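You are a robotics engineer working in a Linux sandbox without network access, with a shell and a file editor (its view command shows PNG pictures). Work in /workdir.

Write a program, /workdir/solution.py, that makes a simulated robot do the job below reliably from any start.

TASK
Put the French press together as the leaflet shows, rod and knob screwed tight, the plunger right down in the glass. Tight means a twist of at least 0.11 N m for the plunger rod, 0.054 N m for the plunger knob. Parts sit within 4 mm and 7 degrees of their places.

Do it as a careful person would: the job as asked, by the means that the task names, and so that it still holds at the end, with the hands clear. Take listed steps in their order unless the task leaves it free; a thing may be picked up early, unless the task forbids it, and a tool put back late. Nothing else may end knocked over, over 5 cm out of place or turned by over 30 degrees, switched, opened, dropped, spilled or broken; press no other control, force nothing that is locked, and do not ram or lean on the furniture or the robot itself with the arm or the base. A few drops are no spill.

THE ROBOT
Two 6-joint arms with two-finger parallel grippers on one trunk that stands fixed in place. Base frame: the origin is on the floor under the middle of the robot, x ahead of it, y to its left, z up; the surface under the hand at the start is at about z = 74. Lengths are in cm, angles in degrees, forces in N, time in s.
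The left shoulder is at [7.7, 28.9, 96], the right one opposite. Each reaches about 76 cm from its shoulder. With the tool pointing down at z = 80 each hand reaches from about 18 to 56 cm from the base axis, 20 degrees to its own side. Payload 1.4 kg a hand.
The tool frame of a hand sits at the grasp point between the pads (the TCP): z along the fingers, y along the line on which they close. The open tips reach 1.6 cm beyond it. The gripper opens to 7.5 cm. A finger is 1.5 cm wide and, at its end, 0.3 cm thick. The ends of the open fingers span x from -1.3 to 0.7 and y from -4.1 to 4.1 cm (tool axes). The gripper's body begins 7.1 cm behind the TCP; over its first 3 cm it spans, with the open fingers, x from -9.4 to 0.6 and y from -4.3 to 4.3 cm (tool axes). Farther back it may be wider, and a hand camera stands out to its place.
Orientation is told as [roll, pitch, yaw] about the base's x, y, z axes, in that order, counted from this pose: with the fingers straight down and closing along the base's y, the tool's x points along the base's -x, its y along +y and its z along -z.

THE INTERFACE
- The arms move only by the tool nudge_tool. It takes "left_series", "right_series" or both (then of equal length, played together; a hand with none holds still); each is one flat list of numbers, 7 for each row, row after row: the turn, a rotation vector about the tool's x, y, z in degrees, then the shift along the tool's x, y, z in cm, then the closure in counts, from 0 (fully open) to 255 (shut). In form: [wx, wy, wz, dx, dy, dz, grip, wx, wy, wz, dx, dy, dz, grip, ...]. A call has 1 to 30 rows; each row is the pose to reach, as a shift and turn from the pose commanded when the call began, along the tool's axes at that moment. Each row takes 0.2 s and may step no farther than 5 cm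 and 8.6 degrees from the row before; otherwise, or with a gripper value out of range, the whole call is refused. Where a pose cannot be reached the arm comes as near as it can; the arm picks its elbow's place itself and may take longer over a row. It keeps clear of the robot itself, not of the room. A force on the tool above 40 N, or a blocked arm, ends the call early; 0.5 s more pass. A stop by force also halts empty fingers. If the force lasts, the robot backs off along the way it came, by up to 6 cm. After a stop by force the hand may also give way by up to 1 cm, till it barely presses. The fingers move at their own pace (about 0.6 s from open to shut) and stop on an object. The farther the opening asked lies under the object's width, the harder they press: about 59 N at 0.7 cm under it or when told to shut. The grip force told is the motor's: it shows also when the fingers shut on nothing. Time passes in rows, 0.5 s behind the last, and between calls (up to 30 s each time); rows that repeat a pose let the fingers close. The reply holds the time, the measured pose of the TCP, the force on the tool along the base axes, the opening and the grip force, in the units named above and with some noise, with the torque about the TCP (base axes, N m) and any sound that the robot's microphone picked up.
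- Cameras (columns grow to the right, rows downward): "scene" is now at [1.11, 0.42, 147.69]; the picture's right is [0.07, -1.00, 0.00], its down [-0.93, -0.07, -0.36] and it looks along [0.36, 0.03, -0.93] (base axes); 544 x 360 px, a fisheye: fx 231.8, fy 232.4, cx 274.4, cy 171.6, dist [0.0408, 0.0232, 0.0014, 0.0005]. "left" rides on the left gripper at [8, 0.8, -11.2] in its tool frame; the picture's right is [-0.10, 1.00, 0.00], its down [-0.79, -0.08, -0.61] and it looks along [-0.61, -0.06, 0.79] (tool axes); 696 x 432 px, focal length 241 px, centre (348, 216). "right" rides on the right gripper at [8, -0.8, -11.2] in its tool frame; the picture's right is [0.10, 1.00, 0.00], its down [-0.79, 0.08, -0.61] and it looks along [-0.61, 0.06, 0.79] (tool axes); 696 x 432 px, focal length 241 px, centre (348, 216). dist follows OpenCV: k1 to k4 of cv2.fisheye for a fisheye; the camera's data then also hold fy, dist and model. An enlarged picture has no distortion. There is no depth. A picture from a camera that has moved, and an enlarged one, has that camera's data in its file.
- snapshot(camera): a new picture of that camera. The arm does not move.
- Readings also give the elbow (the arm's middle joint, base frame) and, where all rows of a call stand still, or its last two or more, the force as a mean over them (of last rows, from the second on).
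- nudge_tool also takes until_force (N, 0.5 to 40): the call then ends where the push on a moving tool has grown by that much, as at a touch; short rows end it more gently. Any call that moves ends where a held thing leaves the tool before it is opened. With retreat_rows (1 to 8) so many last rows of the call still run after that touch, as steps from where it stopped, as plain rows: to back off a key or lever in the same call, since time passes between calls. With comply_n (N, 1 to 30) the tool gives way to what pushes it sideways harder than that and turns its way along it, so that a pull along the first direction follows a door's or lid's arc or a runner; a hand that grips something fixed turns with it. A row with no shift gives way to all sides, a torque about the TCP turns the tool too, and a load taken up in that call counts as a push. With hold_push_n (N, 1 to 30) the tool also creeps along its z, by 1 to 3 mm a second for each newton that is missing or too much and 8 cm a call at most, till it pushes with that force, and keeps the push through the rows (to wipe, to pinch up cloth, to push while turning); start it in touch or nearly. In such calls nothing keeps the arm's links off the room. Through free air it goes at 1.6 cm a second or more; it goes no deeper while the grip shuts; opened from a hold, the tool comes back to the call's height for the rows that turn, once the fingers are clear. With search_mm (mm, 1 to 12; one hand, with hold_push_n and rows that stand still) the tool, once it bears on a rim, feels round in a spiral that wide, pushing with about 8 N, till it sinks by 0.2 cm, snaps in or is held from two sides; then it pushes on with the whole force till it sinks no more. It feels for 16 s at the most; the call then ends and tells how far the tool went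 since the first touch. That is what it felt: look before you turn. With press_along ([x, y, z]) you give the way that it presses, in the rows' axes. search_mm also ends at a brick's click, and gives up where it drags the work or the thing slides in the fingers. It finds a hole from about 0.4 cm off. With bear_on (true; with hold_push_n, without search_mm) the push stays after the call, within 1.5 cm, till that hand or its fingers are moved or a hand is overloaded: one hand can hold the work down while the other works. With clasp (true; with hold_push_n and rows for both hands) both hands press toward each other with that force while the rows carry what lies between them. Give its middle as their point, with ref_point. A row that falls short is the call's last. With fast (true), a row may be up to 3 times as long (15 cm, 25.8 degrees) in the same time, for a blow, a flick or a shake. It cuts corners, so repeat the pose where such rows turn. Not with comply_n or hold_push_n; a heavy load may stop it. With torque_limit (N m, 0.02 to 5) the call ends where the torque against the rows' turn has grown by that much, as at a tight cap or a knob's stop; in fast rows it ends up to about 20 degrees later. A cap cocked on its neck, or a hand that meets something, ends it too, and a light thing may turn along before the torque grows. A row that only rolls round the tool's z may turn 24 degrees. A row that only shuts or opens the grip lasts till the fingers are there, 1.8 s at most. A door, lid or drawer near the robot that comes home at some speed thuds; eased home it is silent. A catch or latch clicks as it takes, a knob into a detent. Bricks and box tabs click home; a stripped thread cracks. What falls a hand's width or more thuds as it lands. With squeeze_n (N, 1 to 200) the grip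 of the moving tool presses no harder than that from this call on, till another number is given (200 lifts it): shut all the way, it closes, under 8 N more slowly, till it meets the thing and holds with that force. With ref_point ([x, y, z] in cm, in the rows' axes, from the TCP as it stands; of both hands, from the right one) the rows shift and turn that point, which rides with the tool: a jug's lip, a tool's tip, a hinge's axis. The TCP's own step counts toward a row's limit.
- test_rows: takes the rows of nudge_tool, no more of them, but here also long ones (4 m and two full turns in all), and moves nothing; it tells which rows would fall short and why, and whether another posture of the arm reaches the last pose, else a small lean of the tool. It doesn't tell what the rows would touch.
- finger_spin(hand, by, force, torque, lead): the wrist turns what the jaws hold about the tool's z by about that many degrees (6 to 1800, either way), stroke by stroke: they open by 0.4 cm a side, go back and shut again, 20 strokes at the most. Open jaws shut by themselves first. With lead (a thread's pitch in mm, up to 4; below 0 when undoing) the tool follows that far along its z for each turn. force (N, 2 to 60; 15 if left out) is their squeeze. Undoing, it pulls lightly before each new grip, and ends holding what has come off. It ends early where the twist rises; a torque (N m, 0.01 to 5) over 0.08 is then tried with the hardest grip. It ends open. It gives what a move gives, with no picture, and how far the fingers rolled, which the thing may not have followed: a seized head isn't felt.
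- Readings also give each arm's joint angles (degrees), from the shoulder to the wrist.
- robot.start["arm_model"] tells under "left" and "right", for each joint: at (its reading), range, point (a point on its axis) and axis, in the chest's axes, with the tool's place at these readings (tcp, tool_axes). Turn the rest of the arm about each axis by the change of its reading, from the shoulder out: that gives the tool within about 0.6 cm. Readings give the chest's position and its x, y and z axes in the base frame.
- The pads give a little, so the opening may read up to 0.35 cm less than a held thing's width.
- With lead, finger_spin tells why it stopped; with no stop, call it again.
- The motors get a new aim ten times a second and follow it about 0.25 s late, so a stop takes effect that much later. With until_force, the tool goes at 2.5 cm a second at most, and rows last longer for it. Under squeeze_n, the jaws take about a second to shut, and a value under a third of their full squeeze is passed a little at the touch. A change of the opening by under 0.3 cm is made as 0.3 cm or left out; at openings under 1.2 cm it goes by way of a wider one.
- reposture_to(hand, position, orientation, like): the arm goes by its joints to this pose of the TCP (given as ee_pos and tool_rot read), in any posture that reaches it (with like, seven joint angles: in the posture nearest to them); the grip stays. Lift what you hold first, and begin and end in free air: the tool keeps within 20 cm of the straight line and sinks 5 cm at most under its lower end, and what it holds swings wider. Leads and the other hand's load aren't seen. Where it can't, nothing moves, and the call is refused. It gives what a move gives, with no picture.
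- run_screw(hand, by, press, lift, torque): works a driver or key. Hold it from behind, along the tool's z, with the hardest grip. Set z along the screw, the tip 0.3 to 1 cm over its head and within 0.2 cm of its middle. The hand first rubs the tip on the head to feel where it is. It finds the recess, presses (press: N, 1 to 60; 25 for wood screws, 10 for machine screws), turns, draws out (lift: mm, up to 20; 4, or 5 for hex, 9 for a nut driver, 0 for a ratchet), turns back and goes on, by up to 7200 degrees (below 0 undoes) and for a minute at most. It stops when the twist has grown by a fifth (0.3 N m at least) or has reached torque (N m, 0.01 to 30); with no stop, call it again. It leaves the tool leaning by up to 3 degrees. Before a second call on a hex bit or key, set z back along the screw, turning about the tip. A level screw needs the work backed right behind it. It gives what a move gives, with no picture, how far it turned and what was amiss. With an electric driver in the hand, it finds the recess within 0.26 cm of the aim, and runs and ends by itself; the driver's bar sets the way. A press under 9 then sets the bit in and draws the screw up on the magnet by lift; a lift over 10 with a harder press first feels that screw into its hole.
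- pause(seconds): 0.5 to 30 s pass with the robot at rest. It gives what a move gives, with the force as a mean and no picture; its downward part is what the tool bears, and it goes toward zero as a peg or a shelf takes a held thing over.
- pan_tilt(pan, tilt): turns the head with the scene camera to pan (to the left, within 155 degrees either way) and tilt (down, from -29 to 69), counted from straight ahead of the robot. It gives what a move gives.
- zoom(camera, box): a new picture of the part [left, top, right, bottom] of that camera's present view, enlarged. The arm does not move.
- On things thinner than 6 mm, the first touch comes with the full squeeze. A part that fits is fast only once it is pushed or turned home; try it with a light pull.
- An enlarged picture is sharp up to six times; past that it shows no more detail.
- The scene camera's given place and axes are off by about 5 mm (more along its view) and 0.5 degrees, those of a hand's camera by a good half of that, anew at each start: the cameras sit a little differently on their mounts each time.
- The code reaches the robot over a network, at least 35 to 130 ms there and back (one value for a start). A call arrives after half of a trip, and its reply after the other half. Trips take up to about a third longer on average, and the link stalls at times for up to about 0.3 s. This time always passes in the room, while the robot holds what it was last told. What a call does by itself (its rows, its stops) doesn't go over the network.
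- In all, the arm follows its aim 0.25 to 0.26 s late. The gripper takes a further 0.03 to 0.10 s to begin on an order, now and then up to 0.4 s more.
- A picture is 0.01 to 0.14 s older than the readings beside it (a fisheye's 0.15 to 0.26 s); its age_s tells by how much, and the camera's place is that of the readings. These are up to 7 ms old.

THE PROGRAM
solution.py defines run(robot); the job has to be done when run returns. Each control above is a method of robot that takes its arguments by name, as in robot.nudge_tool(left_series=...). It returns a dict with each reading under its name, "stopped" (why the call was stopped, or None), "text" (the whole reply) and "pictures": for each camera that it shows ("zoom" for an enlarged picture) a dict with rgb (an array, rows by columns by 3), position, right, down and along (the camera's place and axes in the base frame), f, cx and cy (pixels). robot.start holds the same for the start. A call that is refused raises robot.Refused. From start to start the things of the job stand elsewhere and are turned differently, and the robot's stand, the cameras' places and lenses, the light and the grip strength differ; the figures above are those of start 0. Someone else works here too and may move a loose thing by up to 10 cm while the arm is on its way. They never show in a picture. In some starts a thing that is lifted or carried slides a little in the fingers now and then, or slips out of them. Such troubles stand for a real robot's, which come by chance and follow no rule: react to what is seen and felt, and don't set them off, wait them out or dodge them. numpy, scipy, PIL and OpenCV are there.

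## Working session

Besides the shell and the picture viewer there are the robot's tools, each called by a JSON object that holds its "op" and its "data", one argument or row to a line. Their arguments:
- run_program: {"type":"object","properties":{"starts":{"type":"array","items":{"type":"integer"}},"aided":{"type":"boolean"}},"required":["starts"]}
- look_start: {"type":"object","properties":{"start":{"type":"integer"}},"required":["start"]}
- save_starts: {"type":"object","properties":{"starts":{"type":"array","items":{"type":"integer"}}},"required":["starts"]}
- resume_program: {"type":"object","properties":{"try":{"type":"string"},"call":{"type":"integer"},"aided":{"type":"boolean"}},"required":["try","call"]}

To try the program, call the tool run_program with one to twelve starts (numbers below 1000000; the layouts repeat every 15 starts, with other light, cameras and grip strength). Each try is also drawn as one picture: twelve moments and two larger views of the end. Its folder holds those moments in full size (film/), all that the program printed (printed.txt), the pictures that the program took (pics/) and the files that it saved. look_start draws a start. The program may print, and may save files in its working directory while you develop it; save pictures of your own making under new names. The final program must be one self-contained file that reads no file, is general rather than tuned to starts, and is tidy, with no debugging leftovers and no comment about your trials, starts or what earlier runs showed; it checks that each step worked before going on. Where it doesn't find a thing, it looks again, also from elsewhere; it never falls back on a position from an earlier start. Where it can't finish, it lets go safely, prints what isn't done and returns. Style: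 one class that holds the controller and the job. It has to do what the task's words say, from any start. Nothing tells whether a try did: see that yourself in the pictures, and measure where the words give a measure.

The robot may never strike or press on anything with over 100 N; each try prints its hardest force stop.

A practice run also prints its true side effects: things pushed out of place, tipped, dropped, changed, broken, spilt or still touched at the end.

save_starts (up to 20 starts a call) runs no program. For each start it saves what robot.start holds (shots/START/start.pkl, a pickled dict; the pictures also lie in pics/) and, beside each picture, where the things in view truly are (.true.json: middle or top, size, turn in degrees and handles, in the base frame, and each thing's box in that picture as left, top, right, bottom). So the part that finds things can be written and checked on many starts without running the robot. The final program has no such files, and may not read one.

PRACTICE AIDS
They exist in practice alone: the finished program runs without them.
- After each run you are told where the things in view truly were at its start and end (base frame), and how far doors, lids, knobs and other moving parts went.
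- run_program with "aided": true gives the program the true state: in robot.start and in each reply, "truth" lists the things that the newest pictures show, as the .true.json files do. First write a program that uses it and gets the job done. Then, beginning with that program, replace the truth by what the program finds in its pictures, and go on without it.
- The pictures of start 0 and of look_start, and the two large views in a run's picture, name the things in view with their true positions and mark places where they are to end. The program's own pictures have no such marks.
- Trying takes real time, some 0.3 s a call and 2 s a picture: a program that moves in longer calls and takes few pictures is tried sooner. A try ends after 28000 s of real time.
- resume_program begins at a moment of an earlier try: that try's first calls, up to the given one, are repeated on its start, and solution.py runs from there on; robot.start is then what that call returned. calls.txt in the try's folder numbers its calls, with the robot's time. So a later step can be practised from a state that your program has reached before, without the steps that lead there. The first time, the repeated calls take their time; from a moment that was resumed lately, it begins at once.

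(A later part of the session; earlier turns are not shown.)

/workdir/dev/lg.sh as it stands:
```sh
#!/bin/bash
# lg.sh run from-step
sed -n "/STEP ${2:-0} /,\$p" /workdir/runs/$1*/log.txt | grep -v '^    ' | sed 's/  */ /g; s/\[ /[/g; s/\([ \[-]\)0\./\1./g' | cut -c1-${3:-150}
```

{"op": "resume_program", "data": {
  "try": "runs/024_start0",
  "call": 166,
  "aided": true
}}

```text
start 0: the program ran to its end; ended at 947 s after 228 calls; force stops 0; side effects: none; picture: runs/026_start0/film.png
truly, at the start (base frame, cm): press frame middle [45.4, -16.9, 78.4], turned -138.0 degrees; glass beaker middle [62.4, -31.6, 80.1], turned 131.0 degrees; cross plate middle [56.6, -0.8, 75.8], turned 88.0 degrees; silver mesh middle [49.7, 19.9, 76.2], turned -79.0 degrees; red spacer middle [51.4, 11.0, 76.2], turned -79.0 degrees; gold mesh middle [40.9, 18.1, 76.2], turned -79.0 degrees; spiral plate middle [42.6, 9.3, 76.3], turned -79.0 degrees; splash guard middle [27.0, 4.1, 75.2], turned 120.0 degrees; copper lid middle [25.8, -19.7, 75.3], turned -129.0 degrees; guide bush middle [54.9, -9.7, 74.4], turned -10.0 degrees; plunger rod middle [57.0, 16.7, 83.1], turned -169.0 degrees; plunger knob middle [33.6, -7.2, 75.5], turned 25.0 degrees; drying board middle [48.6, 15.1, 75.3], turned -79.0 degrees; press leaflet middle [73.5, 6.4, 87.3], turned -87.0 degrees
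truly, at the end (base frame, cm): press frame middle [45.4, -16.9, 78.4], turned -138.0 degrees; glass beaker middle [62.4, -31.6, 80.1], turned 131.0 degrees; cross plate middle [33.9, -0.5, 75.8], turned 45.0 degrees; silver mesh middle [33.8, -0.5, 75.0], turned 48.0 degrees; red spacer middle [33.8, -0.4, 75.4], turned -163.0 degrees; gold mesh middle [33.8, -0.4, 75.8], turned 159.0 degrees; spiral plate middle [33.8, -0.5, 76.3], turned 135.0 degrees; splash guard middle [33.9, -0.5, 79.0], turned 105.0 degrees; copper lid middle [25.8, -19.7, 75.3], turned -129.0 degrees; guide bush middle [54.9, -9.7, 74.4], turned -10.0 degrees; plunger rod middle [33.9, -0.5, 84.9], turned -173.0 degrees; plunger knob middle [33.6, -7.2, 75.5], turned 25.0 degrees; drying board middle [48.6, 15.0, 75.3], turned -79.0 degrees; press leaflet middle [73.5, 6.4, 87.3], turned -87.0 degrees
```

```bash
cd /workdir && dev/lg.sh 026 6 200 | grep -v '^ o\|settle'
```

```text
STEP 6 call 166 t 345.6
 pick left plunger rod lean 24 q [14. 48. 58. 51. 87. -8.]
 route l 3 [57. 17. 95.] .1s
 width .46 59.2
 route l 2 [35. -. 95.] .1s
>> enter (0, 0) [.02 -.07 -.42] [-1.1 .4 .4]
>> stroke 172.5 [.08 .03 -.09] [-2. -.2 2.6] [-.03 -.02 .01]
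>> started [. . 3.1] .5547077537414862
 err spi[-.36 .06 -.01] rod[-.51 . -.06]
STEP 7 call 198 t 415.9
 route l 2 [35. -. 97.] .1s
>> stroke 202.5 [-.17 -.02 -.35] [1.5 -1.2 9.1] [.08 .14 .02]
>> at [. . 3.05] .4178362103375975 [35.3, -.2, 85.4] -127.0 108.0
>> stroke 202.5 [-. .02 -.34] [1.6 -1. 10.8] [.09 .12 .01]
>> at [-. . 3.] .15633591474167016 [35.3, -.2, 85.4] 31.0 108.0
>> stroke 202.5 [-.04 .11 -.37] [.6 .2 8.4] [.08 .15 .02]
>> at [. . 2.89] .09554307915083013 [35.3, -.2, 85.3] -171.0 108.0
>> stroke 202.5 [.07 .16 -.31] [1.3 .5 11.7] [.01 .16 .02]
>> at [-. -. 2.9] .06568891899915769 [35.3, -.2, 85.3] -12.0 108.0
>> stroke 202.5 [-.19 -.02 -.27] [.8 .2 10.8] [.07 .19 .03]
>> at [. . 2.8] .14731009318454255 [35.3, -.2, 85.2] 147.0 107.0
>> stroke 202.5 [. .04 -.27] [2.7 -3. 11.7] [.03 .14 .03]
>> at [-. -. 2.75] .12150309502002238 [35.3, -.2, 85.1] -57.0 107.0
>> stroke 202.5 [-.12 .11 -.28] [1.1 -.4 11.9] [.05 .2 .02]
>> at [. . 2.69] .15084261219631578 [35.3, -.3, 85.1] 102.0 106.0
>> stroke 202.5 [-.12 .02 -.27] [1. 1.2 9.1] [.08 .14 . ]
>> at [-. -. 2.62] .13674009284057753 [35.3, -.3, 85.0] -99.0 106.0
>> stroke 202.5 [.13 .27 -.3 ] [.7 -.3 9.9] [.06 .13 . ]
>> at [-. . 2.58] .023014207526953313 [35.3, -.3, 85.0] 61.0 106.0
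>> stroke 202.5 [-.05 .17 -.36] [-.1 -1.2 11.4] [.17 .2 .04]
>> at [. -. 2.54] .12809540182987916 [35.2, -.3, 84.9] -109.0 104.0
>> stroke 202.5 [-.23 -.02 -.59] [.2 -.8 9.3] [.11 .11 .01]
>> at [. . 2.52] .27365763437181717 [35.0, -.3, 84.9] -115.0 99.0
>> stroke 202.5 [-.16 .13 -.61] [1.1 -.3 8.9] [.11 .12 . ]
>> at [. . 2.53] .3405970099991545 [34.7, -.4, 84.9] -122.0 92.0
>> stroke 202.5 [-.22 .06 -.64] [-.2 -.6 8.8] [.14 .08 . ]
>> at [. . 2.51] .363737790266486 [34.4, -.5, 84.9] -131.0 85.0
>> stroke 202.5 [-.23 .05 -.58] [.1 -.5 8.8] [.18 .04 .01]
>> at [. . 2.51] .42951186131732716 [34.0, -.7, 84.9] -146.0 70.0
>> stroke 202.5 [-.4 -.01 -.61] [. .2 8.1] [.17 .12 .02]
>> at [. . 2.52] .4589546091298715 [33.7, -.9, 84.9] -160.0 58.0
>> stroke 202.5 [.19 .23 -.62] [.5 -.1 11. ] [-.09 -.13 .01]
>> at [. . 2.51] .4711998909281947 [33.8, -.5, 84.9] -173.0 45.0
 err spi[-.41 .06 . ] rod[-.35 .05 -.04]
STEP 8 call 362 t 873.5
 pick right splash guard lean 8 q [59. 42. 95. 35. 91. 6.]
 route l 2 [22. 29. 98.] .1s
 route r 3 [27. 4. 80.] .2s
 width 1.65 28.1
 route r 2 [33. -1. 99.] .2s
>> enter (0, 0) [-.01 .1 -.82] [.1 .9 -.1]
>> down [-.07 .08 .18] [-.3 -.3 -.4]
 err rod[-.33 .18 .09] gua[-.38 .18 .04]
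```

```bash
cd /workdir; ls; ls src dev; wc -l src/* dev/hook.py; cat src/a_const*
```

```text
__pycache__
dev
lay.py
pics
runs
shots
solution.py
src
start0
dev:
an3.py
cal.pkl
ex1.py
ex2.py
ex3.py
ex4.py
ex5.py
ex6.py
h.py
hook.py
kin0.py
lg.sh
lib0.py
lib1.py
mk.sh
mkx.sh
mont.py
mot1.py
pnp0.py
sh.py
t.py
t1.py
t2.py
t3.py
t4.py
t5.py
t6.py
t7.py
t8.py
u1.py
u2.py
u3.py
u4.py
v1.py
v2.py
v3.py
v4.py
v5.py
vis0.py
vis1.py
x1.py

src:
a_const.py
a_geo.py
a_kin.py
a_parts.py
a_pic.py
b_est.py
c_mot.py
d_job.py
   16 src/a_const.py
   22 src/a_geo.py
  177 src/a_kin.py
   50 src/a_parts.py
  152 src/a_pic.py
  275 src/b_est.py
  318 src/c_mot.py
  305 src/d_job.py
   66 dev/hook.py
 1381 total
COLOUR_WEIGHT = np.array([1.6, 1.6, .8])
SEEN = .4
WORKSPACE = np.array([(18, -48), (80, 38)])
FAR, LEFT, PER_CM = 100, 50, 10
PARKED = {'left': ([22, 29, 98], 0), 'right': ([18, -49, 98], -60)}
CLEAR_SIGHT = .55
HANDLE = np.array([(5, 0, 8), (6.3, 0, 8), (7.5, 0, 7.6), (8, 0, 6.5), (8, 0, 5), (8, 0, 3.5), (7.5, 0, 2.2)])
DECK = (16.3, 86.3)
TRUNK = (0, 0, 110, 8, 40, 0)
DRIFT = np.array([.05, .06, .06, .1, .1, .1])
CALIBRATION_VIEWS = [((30, 12, 98), -10, 0), ((28, 20, 99), -55, 0), ((30, 0, 98), 25, 15)]
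LEANS = (0, 8, 16, 24, 32, 40)
SEARCH = [[(0, 0)], [(0, 0), (.2, 0), (-.2, 0)], [(0, .2), (0, -.2), (.38, 0), (-.38, 0)],
          [(.22, .28), (-.22, .28), (-.22, -.28), (.22, -.28)]]
SIDE_LEANS = (70, 78, 86)
SPINS = np.arange(0, 360, 7.5)
```

```bash
cd /workdir; cat src/d_job*
```

```text
    # ---- Handling parts

    def hold(self, part, lean):
        """The tool's pose in the frame of a part that it grips with this lean."""
        tips, depth, _ = part.grip
        height = tips + (1.6 - depth) * np.cos(np.radians(lean)) + .4 * np.sin(np.radians(lean))
        return tool_pose([0, 0, height], 0, lean) @ shift([.05, 0, -depth])

    def gape(self, part):
        return min(part.grip[2] + 1.8, OPEN)

    def way_out(self, part, hold):
        """Poses from a hold to where the open fingers are clear of the part, in the part's frame."""
        way = [0, 0, max(part.height - part.grip[0] + 1.5, 3)]
        if hold[2, 2] > -.5:
            way = -(part.radius + 2.5) * unit(hold[:3, 2] * [1, 1, 0])
        return shift(np.outer([0, .5, 1], way)) @ hold

    def ratings(self, arm, position, holds, opening, ignore, spins=SPINS):
        """How good each turn about a position is for the hand in all of these poses; -inf if it won't do."""
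        tools = shift(position) @ turn(2, spins) @ holds[:, None]
        around, under = self.clearance(arm, tools.reshape(-1, 4, 4), opening, ignore, load=False)
        room = np.where(under > -.1, around, -9).reshape(len(holds), -1).min(0)
        q = np.nan_to_num(backward(arm.side, tools) - self.x[arm.zeros])
        low, high = self.limits(arm)
        cramp = np.maximum(12 - np.minimum(q - low, high - q), 0).sum(-1).max(0)
        merit = np.minimum(room, 3) + np.minimum(room, 1.3) - .12 * cramp - .006 * abs(q[0, :, 5])
        return np.where(room > .5, merit, -np.inf)

    def at_work(self, part, hold, rises):
        """The poses of a hold at these rises over a place, and on its way out from the first."""
        return np.array([*(lifted(hold, rise) for rise in rises), *lifted(self.way_out(part, hold)[1:], rises[0])])

    def choose_grip(self, part, leans, target, rises, beside=()):
        """The arm and the hold to take the part with, so that it can be brought to the rises over the target."""
        best, ignore = (-np.inf, None, None), self.group(self.root(part)) + self.arms
        for arm in self.arms:
            for lean in leans:
                hold = self.hold(part, lean)
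                merits = self.ratings(arm, self.place(part), self.at_work(part, hold, (0, 3)), self.gape(part), ignore)
                merit = merits.max() - .07 * abs(lean - leans[0])
                if merit > -np.inf:
                    merit += self.ratings(arm, target, self.at_work(part, hold, rises), self.gape(part),
                                          [*ignore, *beside]).max()
                if merit > best[0]:
                    best = merit, arm, turn(2, SPINS[merits.argmax()]) @ hold
        return best[1:]

    def look(self, arm, part):
        """Update all from the hand's camera, and insist on the part being where it should."""
        scores = self.observe(self.hand_picture(arm), self.standing())
        if scores[part.name] <= SEEN:
            raise Trouble('the %s is not where it was' % part.name)

    def approach(self, arm, part, hold):
        """Bring the open fingers nearly to a hold on the part."""
        for other in self.arms:
            if other is not arm:
                self.park(other)
        _, near, clear = self.way_out(part, hold)
        self.grip(arm, self.gape(part))
        self.travel(arm, shift(self.place(part)) @ clear)
        self.look(arm, part)
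        self.settle(arm, shift(self.place(part)) @ clear, .3)
        self.move(arm, shift(self.place(part)) @ near, speed=6)

    def close_on(self, arm, part, hold, force):
        self.look(arm, part)
        self.settle(arm, shift(self.place(part)) @ hold)
        self.grip(arm, 0, force)
        if abs(arm.opening - part.grip[2]) > .45:
            raise Trouble('the fingers did not close on the %s' % part.name)

    def pick(self, arm, part, hold, force):
        """Take the part, and with it all that it is joined to, and lift it."""
        self.approach(arm, part, hold)
        self.close_on(arm, part, hold, force)
        tool, root = self.pose(arm), self.root(part)
        height = tool[2, 3] - self.place(root)[2]
        T = inverse(tool) @ shift(self.place(root)) @ turn(2, np.degrees(np.arctan2(-tool[0, 1], tool[1, 1])))
        T[1, 3] -= (T @ [0, 0, height, 1])[1]
        self.hang(root, arm, T, [.7, 1, 0, .12, .04, .08], height)
        arm.held, arm.gripped = root, part
        self.move(arm, lifted(tool, 3), speed=6)

    def release(self, arm, part):
        self.grip(arm, self.gape(part))
        arm.held = None

    def withdraw(self, arm, part, rise=0):
        """Take the open fingers off the part."""
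        self.move(arm, lifted(self.way_out(part, self.pose(arm))[-1], rise), speed=8)

    def carry_to(self, arm, position, rises, beside=(), spin=None):
        """Bring the load upright to the last of the rises over the position."""
        hold = inverse(self.pose(arm.held)) @ self.pose(arm)
        if spin is None:
            merits = self.ratings(arm, position, self.at_work(arm.gripped, hold, rises), self.gape(arm.gripped),
                                  [*self.group(arm.held), *beside])
            if merits.max() == -np.inf:
                raise Trouble('the %s cannot be brought to its place' % arm.held.name)
            spin = SPINS[merits.argmax()]
        self.travel(arm, shift(position) @ turn(2, spin) @ lifted(hold, rises[-1]))
        self.see_load(arm)

    def aligned(self, arm, target, level=True):
        """The tool pose that puts the load's foot on the target's origin and, if asked, its axis."""
        now = self.pose(arm.held)
        turning = swing(now[:3, 2], target[:3, 2]) if level else np.eye(4)
        return shift(target[:3, 3]) @ turning @ shift(-now[:3, 3]) @ self.pose(arm)

    def see_load(self, arm):
        """Look at the standing parts and at how the load sits in the fingers."""
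        pic = self.hand_picture(arm)
        self.observe(pic, self.standing())
        self.doubt(arm.held.slot, [.3, .6, 0, .05, .01, .05])
        scores = self.observe(pic, self.group(arm.held))
        if np.nanmax([0, *scores.values()]) <= SEEN:
            raise Trouble('the %s has slipped' % arm.held.name)

    def put_down(self, arm, position):
        part, gripped = arm.held, arm.gripped
        self.carry_to(arm, position, (0, 3))
        self.move(arm, self.aligned(arm, shift(position + [0, 0, .6])), speed=6)
        self.jiggle(arm, between(self.pose(arm), self.aligned(arm, shift(position - [0, 0, .15]), False), [.3, .6, 1]))
        place = np.r_[self.place(part)[:2], position[2]]
        self.release(arm, gripped)
        self.stand(part, place, .3)
        self.withdraw(arm, gripped)
        self.look(arm, gripped)

    def free_spot(self, part, merit):
        """The free place on the table for which merit(places) and the room around are best."""
        places = grid(np.arange(20, 60.), np.arange(-40, 31.), [TABLE])
        edge = self.room.free[places[:, 0].astype(int), places[:, 1].astype(int) + 60]
        others = [other for other in self.standing() if self.root(other) is not part]
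        x, y, z, radius, half, _ = np.array([solid for other in others for solid in self.cylinders(other)]).T
        gaps = np.hypot(places[:, :1] - x, places[:, 1:2] - y) - radius
        low = np.minimum(edge, gaps.min(1)) - part.radius
        tall = gaps[:, z + half > TABLE + 6].min(1, initial=99)
        score = merit(places) + np.minimum(low, 5) + .5 * np.minimum(tall, 14) - 20 * (low < 1.2)
        return places[score.argmax()]

    def shift_part(self, part, leans, merit):
        spot = self.free_spot(part, merit)
        if np.linalg.norm(spot - self.place(part)) > 2:
            arm, hold = self.choose_grip(part, leans, spot, (0, 3))
            self.pick(arm, part, hold, 30)
            self.put_down(arm, spot)

    # ---- Fitting parts

    def over(self, arm, base, height, level=True):
        return self.aligned(arm, self.pose(base) @ shift([0, 0, height]), level)

    def offset(self, part, base):
        return (inverse(self.pose(base)) @ self.pose(part))[:3, 3]

    def line_up(self, arm, base):
        """Hold the load just over the tip or rim of the base."""
        for gap in 1.5, .6, .6, .6:
            self.settle(arm, self.over(arm, base, base.height + gap))
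            self.doubt(arm.held.slot, [.1, .3, 0, .02, .01, .02])
            foot = self.place(arm.held)
            for pic in self.hand_picture(arm, foot, 5), self.scene_picture(foot):
                self.observe(pic, self.known())
            if gap < 1 and np.linalg.norm(self.offset(arm.held, base)[:2]) < .2:
                return

    def lower(self, arm, base, height, aside=(0, 0), push=0):
        """Bring the load straight down to a height over the base's foot; aside is along and across the hand."""
        start = self.pose(arm)
        goal = self.over(arm, base, height, False)
        goal[:2, 3] += np.array([[-start[1, 1], start[0, 1]], [start[0, 1], start[1, 1]]]) @ aside
        above = lifted(goal, start[2, 3] - goal[2, 3])
        steps = 6 + int(2 * abs(start[2, 3] - goal[2, 3]))
        self.jiggle(arm, between(above, goal, np.linspace(-2, steps, steps + 3).clip(0) / steps), (0, push))
        return self.offset(arm.held, base)[2]

    def enter(self, arm, base, depth=.4):
        """Get the load started on the base's peg or in its mouth, trying around the place if need be."""
        for tries in SEARCH:
            self.line_up(arm, base)
            for aside in tries:
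                z = self.lower(arm, base, base.height - .8, aside)
                print('enter', aside, self.offset(arm.held, base) - [0, 0, base.height], arm.force)
                if z < base.height - depth:
                    return
                self.jiggle(arm, between(self.pose(arm), self.over(arm, base, base.height + .6, False), [.3, .6, 1]))
            self.doubt(self.root(base).slot, [0, 0, 0, .1, .1, 0])
        raise Trouble('the %s does not go onto the %s' % (arm.held.name, base.name))

    def mount(self, part, base, height, sigma=(0, 0, 0, 0, 0, 0)):
        self.hang(part, base, shift([0, 0, height]), sigma)
        self.doubt(self.root(base).slot, [0, 0, 0, .15, .15, 0])

    def slip_on(self, part, base, height):
        """Slip a part over the stud or the rod; height is that of its place over the base's foot."""
        lowest = max(height + .45, base.height - part.grip[0] - 6.8)
        tip, stack = self.place(base) + [0, 0, base.height], self.group(self.cross)
        rises = (lowest - base.height, 2.5)
        arm, hold = self.choose_grip(part, LEANS, tip, rises, stack)
        self.pick(arm, part, hold, 30)
        self.carry_to(arm, tip, rises, stack)
        self.enter(arm, base)
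        self.lower(arm, base, lowest)
        print('down', self.offset(part, base) - [0, 0, lowest], arm.force)
        tips = self.offset(part, base)[2] + part.grip[0]
        self.release(arm, part)
        self.mount(part, base, height, [0, 0, 0, 0, 0, .5 * (base is self.rod)])
        self.move(arm, lifted(self.pose(arm), base.height - tips + 2), speed=8)
        self.look(arm, part)

    def stroke_range(self, arm, part, hold, position, ignore):
        """The longest run of clockwise turns that a hold can make about a position."""
        spins = -np.arange(0, 720, 7.5)
        free = self.ratings(arm, position, self.way_out(part, hold), self.gape(part), ignore, spins) > 1
        q = np.nan_to_num(backward(arm.side, shift(position) @ turn(2, spins) @ hold))
        free[1:] &= abs(np.diff(q, axis=0)).max(1) < 15
        labels, count = ndimage.label(free)
        return spins[labels == np.bincount(labels[free]).argmax()][:28] if count else spins[:0]

    def around(self, arm, axis, degrees):
        """Joint angles that turn the tool about an upright through the point axis."""
        spins = np.linspace(0, degrees, int(abs(degrees) / 7) + 2)[1:]
        return self.aim(arm, shift(axis) @ turn(2, spins) @ shift(-axis) @ self.pose(arm))

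    def stroke(self, arm, axis, degrees, press, torque):
        """Turn the gripped part clockwise while pressing on it; tells whether the twist reached the torque."""
        start = self.pose(arm)
        self.jiggle(arm, start[None], (0, press))
        self.doubt(self.cross.slot, [0, 0, 0, .3, .3, 0])
        try:
            self.follow(arm, self.around(arm, axis, -degrees), True, push=press, torque_limit=torque)
            print('stroke', degrees, self.place(arm) - start[:3, 3], arm.force, arm.torque)
            self.jiggle(arm, self.pose(arm)[None], (press, 0))
            return False
        except Trouble as t:
            print(t, screw(self.pose(arm) @ inverse(start))[2], arm.force, arm.torque)
            return True

    def start_thread(self, part, base):
        """Set the part on the threaded end of the base and give it a first turn."""
        tip, stack = self.place(base) + [0, 0, base.height], self.group(self.cross)
        arm, hold = self.choose_grip(part, LEANS[2:], tip, (0, 2.5), stack)
        self.pick(arm, part, hold, 200)
        spins = self.stroke_range(arm, part, inverse(self.pose(part)) @ self.pose(arm), tip, stack + [part])
        self.carry_to(arm, tip, (0, 2.5), stack, spins[0])
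        self.enter(arm, base, .25)
        self.stroke(arm, self.place(base), spins[0] - spins[-1], 4, .2)
        height = self.offset(part, base)[2]
        self.release(arm, part)
        self.mount(part, base, height, [1, 1, 0, 0, 0, .1])
        self.look(arm, part)
        print('started', self.offset(part, base), tilt(self.pose(part)))
        self.withdraw(arm, part)

    def tighten(self, part, torque, press):
        choices = []
        for arm in self.arms:
            for lean in LEANS[:4]:
                hold = self.hold(part, lean)
                spins = self.stroke_range(arm, part, hold, self.place(part), self.group(self.cross) + self.arms)
                choices.append((len(spins) - .3 * lean, arm, hold, spins))
        _, arm, hold, spins = max(choices, key=lambda choice: choice[0])
        hold, sweep = turn(2, spins[0]) @ hold, spins[0] - spins[-1]
        self.approach(arm, part, hold)
        for _ in range(16):
            self.close_on(arm, part, hold, 200)
            tight = self.stroke(arm, self.place(part), sweep, press, torque)
            self.release(arm, part)
            self.doubt(part.slot, [.2, .2, 0, 0, 0, .08])
            self.observe(self.hand_picture(arm, self.place(part), 4), self.standing())
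            print('at', self.offset(part, part.parent), tilt(self.pose(part)), self.robot.truth[part.name]['centre'], self.robot.truth[part.name]['yaw'], self.robot.truth['cross plate']['yaw'])
            if tight:
                break
            self.follow(arm, self.around(arm, self.place(part), sweep))
        self.withdraw(arm, part)

    # ---- The job

    def prepare(self):
        self.robot.pan_tilt(pan=-6, tilt=58)
        self.view = self.robot.snapshot(camera='scene')['pictures']['scene']
        self.survey()
        for arm in self.arms:
            self.calibrate(arm)

    def set_out_cross(self):
        """Put the cross plate where both hands can work on it with their fingers pointing down."""
        def in_reach(places):
            reach = np.max([np.linalg.norm(places[:, :2] - shoulder(side)[:2], axis=1) for side in (1, -1)], 0)
            return -.3 * np.maximum(reach - 38, 0) - .8 * np.maximum(reach - 46, 0) - .5 * np.maximum(29 - places[:, 0], 0)

        self.shift_part(self.cross, LEANS, in_reach)

    def steps(self):
        return [self.prepare, self.set_out_cross,
                lambda: self.slip_on(self.silver, self.cross, .8), lambda: self.slip_on(self.red, self.cross, 1.2),
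                lambda: self.slip_on(self.gold, self.cross, 1.6), lambda: self.slip_on(self.spiral, self.cross, 2),
                lambda: self.start_thread(self.rod, self.cross), lambda: self.tighten(self.rod, .16, 12),
                lambda: self.slip_on(self.guard, self.rod, 1.5), lambda: self.slip_on(self.lid, self.rod, 3.5),
                lambda: self.slip_on(self.bush, self.rod, 6.2),
                lambda: self.start_thread(self.knob, self.rod), lambda: self.tighten(self.knob, .09, 10)]
```

```bash
cd /workdir; cat src/c_mot*
```

```text
    # ---- Looking

    def zoom(self, camera, centre, half_size, limits):
        half = np.minimum(half_size, np.array(limits) / 2)
        centre = np.clip(centre, half, limits - half)
        box = [int(v) for v in np.r_[centre - half, centre + half]]
        return self.robot.zoom(camera=camera, box=box)['pictures']['zoom']

    def scene_zoom(self, point, half_size):
        return self.zoom('scene', fisheye_pixel(self.view, point), half_size, self.view['rgb'].shape[1::-1])

    def scene_picture(self, point, half_size=45):
        data = self.scene_zoom(point, half_size)
        self.scene.rest = camera_pose(data)
        return self.picture(self.scene, data)

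    def hand_picture(self, arm, point=None, extent=None):
        """The hand camera's whole view, or the part of it within extent of a point."""
        if point is None:
            return self.picture(arm.camera, self.robot.snapshot(camera=arm.name)['pictures'][arm.name])
        lens = arm.view
        size = np.array(lens['rgb'].shape[1::-1])
        x, y, z = carry(inverse(self.pose(arm.camera)), point[None])[0]
        centre = np.array([lens['cx'], lens['cy']]) + lens['f'] * np.array([x, y]) / z
        half = max(lens['f'] * extent / z, size[1] / 8) * size / size[1]
        return self.picture(arm.camera, self.zoom(arm.name, centre, half, size))

    def root(self, part):
        while part.parent is not None and part.parent.name in PARTS:
            part = part.parent
        return part

    def group(self, part):
        """The part and all that rides on it."""
        riders = [other for other in self.known() if other.parent is part]
        return [part] + [member for rider in riders for member in self.group(rider)]

    def standing(self):
        return [part for part in self.known() if self.root(part).parent is None]

    def survey(self):
        """With the arms out of the way, find every loose part that is not where it was."""
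        for arm in self.arms:
            self.park(arm)
        pic = self.overhead([self.scene_zoom((x, y * spread, TABLE), 56)
                             for x, spread in ((31, .9), (60, 1.15)) for y in (20, -5, -31)])
        if self.known():
            scores = self.observe(pic, self.standing())
            for part in self.standing():
                if part.parent is None and scores[part.name] <= CLEAR_SIGHT:
                    part.found = False
        for part in sorted(self.parts.values(), key=lambda part: -part.radius - np.linalg.norm(part.colour)):
            if not part.found:
                self.find(pic, part, WORKSPACE)
        if self.frame.found:
            self.find_handle(pic)
        if self.room is None:
            self.map_room(pic)

    def find_handle(self, pic):
        angles = np.arange(0, 360, 4)
        T = self.eye(pic) @ self.pose(self.frame) @ turn(2, angles)
        colours = np.array([tint(pic, project(pic, carry(T, HANDLE + [0, y, 0]))[0]) for y in (0, -1.5, 1.5)])
        unlike = np.linalg.norm(colours - self.knob.colour, axis=-1).clip(0, .6).mean(-1)
        self.handle = angles[np.argmin(unlike[0] - .35 * (unlike[1] + unlike[2]))]

    def map_room(self, pic):
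        """Tell the bare table from the board, the wall and other things on it, on a 1 cm grid."""
        eye, skipped = self.eye(pic), cv2.dilate(pic.mask, np.ones((11 * PER_CM, 11 * PER_CM)))
        for part in self.known():
            points = np.vstack([circle(part.radius + 1, z) for z in (0, part.height + .3)])
            if part is self.frame:
                points = np.vstack([points] + [carry(turn(2, self.handle + a), 1.15 * HANDLE) for a in (-10, 10)])
            uv = project(pic, carry(eye @ self.pose(part), points))[0]
            cv2.fillConvexPoly(skipped, cv2.convexHull(uv.astype(np.int32)), 1)
        cells = grid(np.arange(FAR + 1), np.arange(-60, 61), [TABLE]).reshape(FAR + 1, -1, 3)
        uv = project(pic, carry(eye, cells))[0]
        inside = (uv > 0).all(-1) & (uv < np.array(skipped.shape[::-1]) - 1).all(-1)
        inside[inside] = skipped[uv[inside][:, 1].astype(int), uv[inside][:, 0].astype(int)] == 0
        colour = ndimage.median_filter(tint(pic)[::2, ::2, :2], (3, 3, 1))
        colour = colour[tuple(np.clip(uv[..., 1 - i] / 2, 0, colour.shape[i] - 1).astype(int) for i in (0, 1))]
        off = colour - np.median(colour[30:70, 25:70][inside[30:70, 25:70]], 0)
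        kinds = np.select([np.linalg.norm(off, axis=-1) < .08, off[..., 0] - off[..., 1] > .4], [0, 1], 2)
        wall = np.percentile(cells[inside & (kinds == 0)][:, 1], 99.7)
        kinds = kinds[tuple(ndimage.distance_transform_edt(~inside, return_distances=False, return_indices=True))]
        bare = ndimage.binary_closing(np.pad(kinds == 0, 2, 'edge'), np.ones((2, 2)))[2:-2, 2:-2]
        top = np.maximum.accumulate(ndimage.binary_opening(bare, np.ones((1, 5))), 0)
        front = np.median(top.argmax(0)[20:70])
        on_board = [self.place(part) for part in self.known() if part.foot > TABLE]
        near = np.linalg.norm((cells[:, :, None] - np.reshape(on_board, (-1, 3)))[..., :2], axis=-1).min(-1, initial=99) < 11
        board = ndimage.binary_dilation(ndimage.binary_opening(near & (kinds == 1) & (cells[..., 0] > front), np.ones((3, 3))), np.ones((3, 3)))
        clutter = ~bare & ~board & (cells[..., 0] > front + 2) & (cells[..., 1] < wall - 1)
        clutter = ndimage.binary_fill_holes(ndimage.binary_opening(clutter, np.ones((2, 2))))
        labels = ndimage.label(clutter)[0]
        backed = clutter & np.isin(labels, labels[-1])
        heights = np.where(backed, np.minimum(4.7 * ndimage.distance_transform_edt(backed), 30), 7 * clutter)
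        self.room = Record(
            wall=wall, floor=np.where(board, BOARD, TABLE),
            free=ndimage.distance_transform_edt(bare & ~board & (cells[..., 0] > front) & (cells[..., 1] < wall)),
            gaps=ndimage.distance_transform_edt(np.arange(60) >= heights[..., None]) - .5,
            posts=[(x, y, (BOARD + 76.6) / 2, 1.5, .9, 0) for x, y, _ in on_board])

    # ---- Keeping clear

    def cylinders(self, part):
        """The part as upright cylinders: middle, radius, half height and rounding."""
        T, solids = self.pose(part), []
        slim = [z for r, z in part.outline if r < .45 * part.radius and z > 0 and part is not self.frame]
        steps = [0] + slim[:1] + [part.height]
        for low, high in zip(steps, steps[1:]):
            radius = max([r for r, z in part.outline if low < z <= high] + [.3])
            solids.append((*(T @ [0, 0, (low + high) / 2, 1])[:3], radius, (high - low) / 2, 0))
        if part is self.frame:
            solids += [(*(T @ turn(2, self.handle) @ [r, 0, 4.6, 1])[:3], 1, 4.2, 0) for r in (4.5, 6.1, 7.7)]
        return solids

    def limits(self, arm):
        """The range of the joint readings; it binds both them and the true angles."""
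        zeros = self.x[arm.zeros]
        return JOINT_MIN - np.minimum(zeros, 0), JOINT_MAX - np.maximum(zeros, 0)

    def clearance(self, arm, tools, opening, ignore=(), load=None):
        """For tool poses: the room left around the arm and its load, and under them (-9 out of reach).

        load is (parts, the tool's pose at which they are where they are now).
        """
        q = backward(arm.side, inverse(self.seat_error(arm, self.x)) @ tools) - self.x[arm.zeros]
        low, high = self.limits(arm)
        ok = ((q > low + 2.5) & (q < high - 2.5)).all(-1)
        around, under = np.full((2, len(tools)), -9.)
        if not ok.any():
            return around, under
        centres, radii = self.balls(arm, q[ok], tools[ok], opening)
        sizes = np.c_[0 * radii, 0 * radii, radii]
        if load is None and arm.held is not None:
            load = self.group(arm.held), self.pose(arm)
        if load:
            solids = np.array([solid for part in load[0] for solid in self.cylinders(part)])
            centres = np.concatenate([centres, carry(tools[ok] @ inverse(load[1]), solids[:, :3])], 1)
            sizes, ignore = np.vstack([sizes, solids[:, 3:]]), [*ignore, *load[0]]
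        x, y, z = centres.astype(np.float32).transpose(2, 0, 1)
        wide, high, rounding = sizes.astype(np.float32).T
        other = self.left if arm is self.right else self.right
        ignored = {thing.name for thing in ignore}
        things = [TRUNK] + [solid for part in self.known() if part.name not in ignored for solid in self.cylinders(part)]
        if other.name not in ignored:
            middles, reaches = self.balls(other, other.q[None], self.pose(other)[None], OPEN)
            things += [(*middle, 0, 0, r + .5) for middle, r in zip(middles[0], reaches) if r > 1.5]
            things.append((*self.place(other), 0, 0, 4.5))
        gaps = np.full(x.shape, 20, np.float32)
        floor = TABLE
        if self.room is not None:
            things += self.room.posts
            gaps = ndimage.map_coordinates(self.room.gaps, [x, y + 60, z - TABLE], order=1, mode='nearest')
            gaps = np.minimum(gaps, self.room.wall - y) - wide
            floor = ndimage.map_coordinates(self.room.floor, [x, y + 60], order=0, mode='nearest')
        for cx, cy, cz, radius, half, round_ in np.array(things, np.float32):
            level = np.maximum(np.sqrt((x - cx) ** 2 + (y - cy) ** 2) - wide - radius, 0)
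            gaps = np.minimum(gaps, np.sqrt(level ** 2 + np.maximum(abs(z - cz) - high - half, 0) ** 2) - round_)
        gaps = np.minimum(gaps, np.hypot(np.maximum(x - wide - DECK[0], 0), np.maximum(z - high - DECK[1], 0)) + 1)
        around[ok] = np.minimum((gaps - rounding).min(1), body_gap(arm.side, q[ok], opening))
        under[ok] = (z - high - rounding - (rounding > .9) - floor).min(1)
        return around, under

    def route(self, arm, goal):
        """Waypoints to the goal that keep well clear of everything."""
        start = self.pose(arm)

        def room(tools):
            return np.minimum(*self.clearance(arm, tools, arm.opening))

        least = min(1.8, room(np.array([start, goal])).min() - .3)
        for count, scatter in ((0, 0), (26, 9), (60, 15), (90, 22)):
            ends = [lifted(T, h) for T in (start, goal) for h in (4, 9, 15, 21)] if count else []
            extra = between(start, goal, self.random.random(3 * count + 1))
            for T in extra:
                if arm.held is None:
                    T[:] = T @ turn(1, self.random.uniform(-10, 30))
                T[:3, :3] = turn(2, self.random.normal(0, 2 * scatter))[:3, :3] @ T[:3, :3]
                T[:3, 3] += self.random.normal([-3, 0, 6], scatter)
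            nodes = np.array([*ends, *extra])
            nodes = np.array([start, goal, *nodes[room(nodes) > least + .7][:count]])
            pairs = [(i, j) for j in range(len(nodes)) for i in range(j)]
            lengths = distance(nodes[[i for i, _ in pairs]], nodes[[j for _, j in pairs]])
            near = np.argsort(lengths)[:8 * count + 1]
            ways = [between(*nodes[list(pairs[k])], np.linspace(0, 1, int(lengths[k] / 2) + 3)) for k in near]
            gaps = np.split(room(np.vstack(ways)), np.cumsum([len(way) for way in ways])[:-1])
            if not count and gaps[0].min() > min(5, max(gaps[0][[0, -1]].min() - .3, 0)) and (
                    lengths[0] < 12 or gaps[0].min() > 4):
                return [goal]
            costs = np.zeros((len(nodes), len(nodes)))
            for k, gap in zip(near, gaps):
                if gap.min() > max(least, -3):
                    costs[pairs[k]] = 3 + lengths[k] * (1 + .06 * np.mean(np.maximum(7 - gap, 0) ** 2))
            before = dijkstra(costs, directed=False, indices=1, return_predecessors=True)[1]
            if count and before[0] >= 0:
                path = [before[0]]
                while path[-1] != 1:
                    path.append(before[path[-1]])
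                return list(nodes[path])
        raise Trouble('there is no clear way for the %s hand' % arm.name)

    # ---- Moving

    def aim(self, arm, tools):
        """The joint angles that truly put the tool at these poses."""
        q = backward(arm.side, inverse(self.seat_error(arm, self.x)) @ tools)
        if np.isnan(q).any():
            raise Trouble('the %s arm is too short' % arm.name)
        return q - self.joint_error(arm, q - self.x[arm.zeros], self.x)

    def take_over(self, arm):
        """Make the commanded pose known by ordering the arm to where it is."""
        q = np.clip(arm.q, JOINT_MIN + .5, JOINT_MAX - .5)
        T = forward(arm.side, q)[0]
        angles = Rotation.from_matrix((T @ TOOL_DOWN)[:3, :3]).as_euler('xyz', degrees=True)
        reply = self.robot.reposture_to(hand=arm.name, position=T[:3, 3].tolist(), orientation=angles.tolist(),
                                        like=np.insert(q, 2, 0).tolist())
        self.read_joints(arm, reply)
        arm.command, arm.way, arm.bias = q, np.zeros(6), np.zeros(6)

    def send(self, arm, commands, push=0, **options):
        """Play rows of commanded joint angles, pressing down with the force push (one or for each row)."""
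        commands = commands + np.reshape(push, (-1, 1)) * strain(arm.side, commands + self.x[arm.zeros])
        commands = np.clip(commands, *self.limits(arm))
        for first in range(0, len(commands), 30):
            chunk = commands[first:first + 30]
            moves = screw(inverse(forward(arm.side, arm.command)[0]) @ forward(arm.side, chunk)[0])
            rows = np.c_[moves, np.full(len(moves), arm.closure)].round(4)
            reply = self.robot.nudge_tool(**{arm.name + '_series': rows.ravel().tolist()}, **options)
            self.read_joints(arm, reply)
            arm.command = chunk[-1]
            if reply['stopped'] or 'out of reach' in reply['text']:
                arm.command = arm.q if 'now the measured one' in reply['text'] else None
                arm.way = arm.slack = np.zeros(6)
                raise Trouble('the %s arm was stopped (%s)' % (arm.name, reply['stopped'] or 'out of reach'))

    def follow(self, arm, path, touching=False, **options):
        """Lead the joints along a path, each command ahead by the joint's friction and backlash."""
        if arm.command is None:
            self.take_over(arm)
        start = reached = turned = arm.q + arm.slack
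        commands, moved = [], np.zeros(6, bool)
        for q in path:
            active = abs(q - reached) > .03
            way = np.where(active, np.sign(q - reached), arm.way)
            turned = np.where(way != arm.way, reached, turned)
            arm.way, reached, moved = way, np.where(active, q, reached), moved | active
            commands.append(np.where(moved, reached + arm.bias + way * (FRICTION_LAG + BACKLASH), arm.command))
        self.doubt(arm.zeros, DRIFT * np.sqrt(np.minimum(abs(np.array(path) - start).max() / 30, 1) + .02))
        self.send(arm, np.array(commands + commands[-1:]), **options)
        arm.slack = np.clip(turned - arm.q, -BACKLASH, BACKLASH)
        if not touching:
            self.learn_sag(arm, .2)

    def learn_sag(self, arm, share):
        """Take a share of the joints' unexpected lag into the commands; all of it if it is large."""
        lag = arm.command - arm.q - arm.way * FRICTION_LAG - arm.bias
        arm.bias = np.clip(arm.bias + lag - (1 - share) * np.clip(lag, -FRICTION_LAG, FRICTION_LAG), -2, 2)

    def jiggle(self, arm, tools, push=(0, 0)):
        """Pass these poses with a slight shake that fades at the last, which undoes the joints' friction."""
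        if arm.command is None:
            self.take_over(arm)
        strength = np.r_[np.full(len(tools) - 1, 1.2), np.linspace(1.6, .4, 8), 0]
        path = self.aim(arm, tools)[np.minimum(np.arange(len(strength)), len(tools) - 1)]
        shake = np.outer(strength * (-1) ** np.arange(len(strength)), FRICTION_LAG * [1, 1, -1, 1, 1, 1])
        arm.way = arm.slack = np.zeros(6)
        self.doubt(arm.zeros, .2 * DRIFT + .3 * BACKLASH)
        self.send(arm, path + arm.bias + shake, np.interp(range(len(path)), [-1, len(tools) + 2], push))

    def move(self, arm, *goals, speed=16, touching=False):
        """Move the tool along straight lines, easing in and out of each."""
        start, tools = self.pose(arm), []
        for goal in goals:
            n = int(distance(start, goal) * np.pi / 2 / min(.2 * speed, 2.1)) + 2
            tools.extend(between(start, goal, .5 - .5 * np.cos(np.pi * np.arange(1, n + 1) / n)))
            start = goal
        self.follow(arm, self.aim(arm, np.array(tools)), touching)

    def travel(self, arm, goal):
        self.move(arm, *self.route(arm, goal))

    def park(self, arm):
        goal = tool_pose(*PARKED[arm.name])
        if arm.held is not None:
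            goal = swing(self.pose(arm.held)[:3, 2], [0, 0, 1]) @ self.pose(arm)
            goal = turn(2, PARKED[arm.name][1] - np.degrees(np.arctan2(-goal[0, 1], goal[1, 1]))) @ goal
            goal[:3, 3] = PARKED[arm.name][0]
        if distance(self.pose(arm), goal) > 4:
            self.travel(arm, goal) if self.room else self.move(arm, goal)

    def settle(self, arm, goal, tolerance=.1):
        """Bring the tool exactly to a pose in free air."""
        if distance(self.pose(arm), goal) > 1.2:
            self.move(arm, goal, speed=6)
        for _ in range(3):
            self.jiggle(arm, between(self.pose(arm), goal, [.5, 1]))
            self.learn_sag(arm, .6)
            if np.linalg.norm((self.place(arm) - goal[:3, 3]) * [1, 1, .6]) < tolerance:
                break

    def grip(self, arm, opening, force=None):
        arm.closure = int(round(255 * np.clip(1 - opening / OPEN, 0, 1)))
        if arm.command is None:
            self.take_over(arm)
        self.send(arm, np.tile(arm.command, (2, 1)), **({'squeeze_n': force} if force else {}))

    def calibrate(self, arm):
        """Learn the errors of the arm and its camera from a few views of the parts."""
        for position, heading, lean in CALIBRATION_VIEWS:
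            goal = tool_pose(np.multiply(position, [1, arm.side, 1]), heading * arm.side, lean)
            self.move(arm, goal)
            pic = self.hand_picture(arm)
            self.observe(pic, [arm.fingers])
            self.observe(pic, self.known())
        self.park(arm)
```

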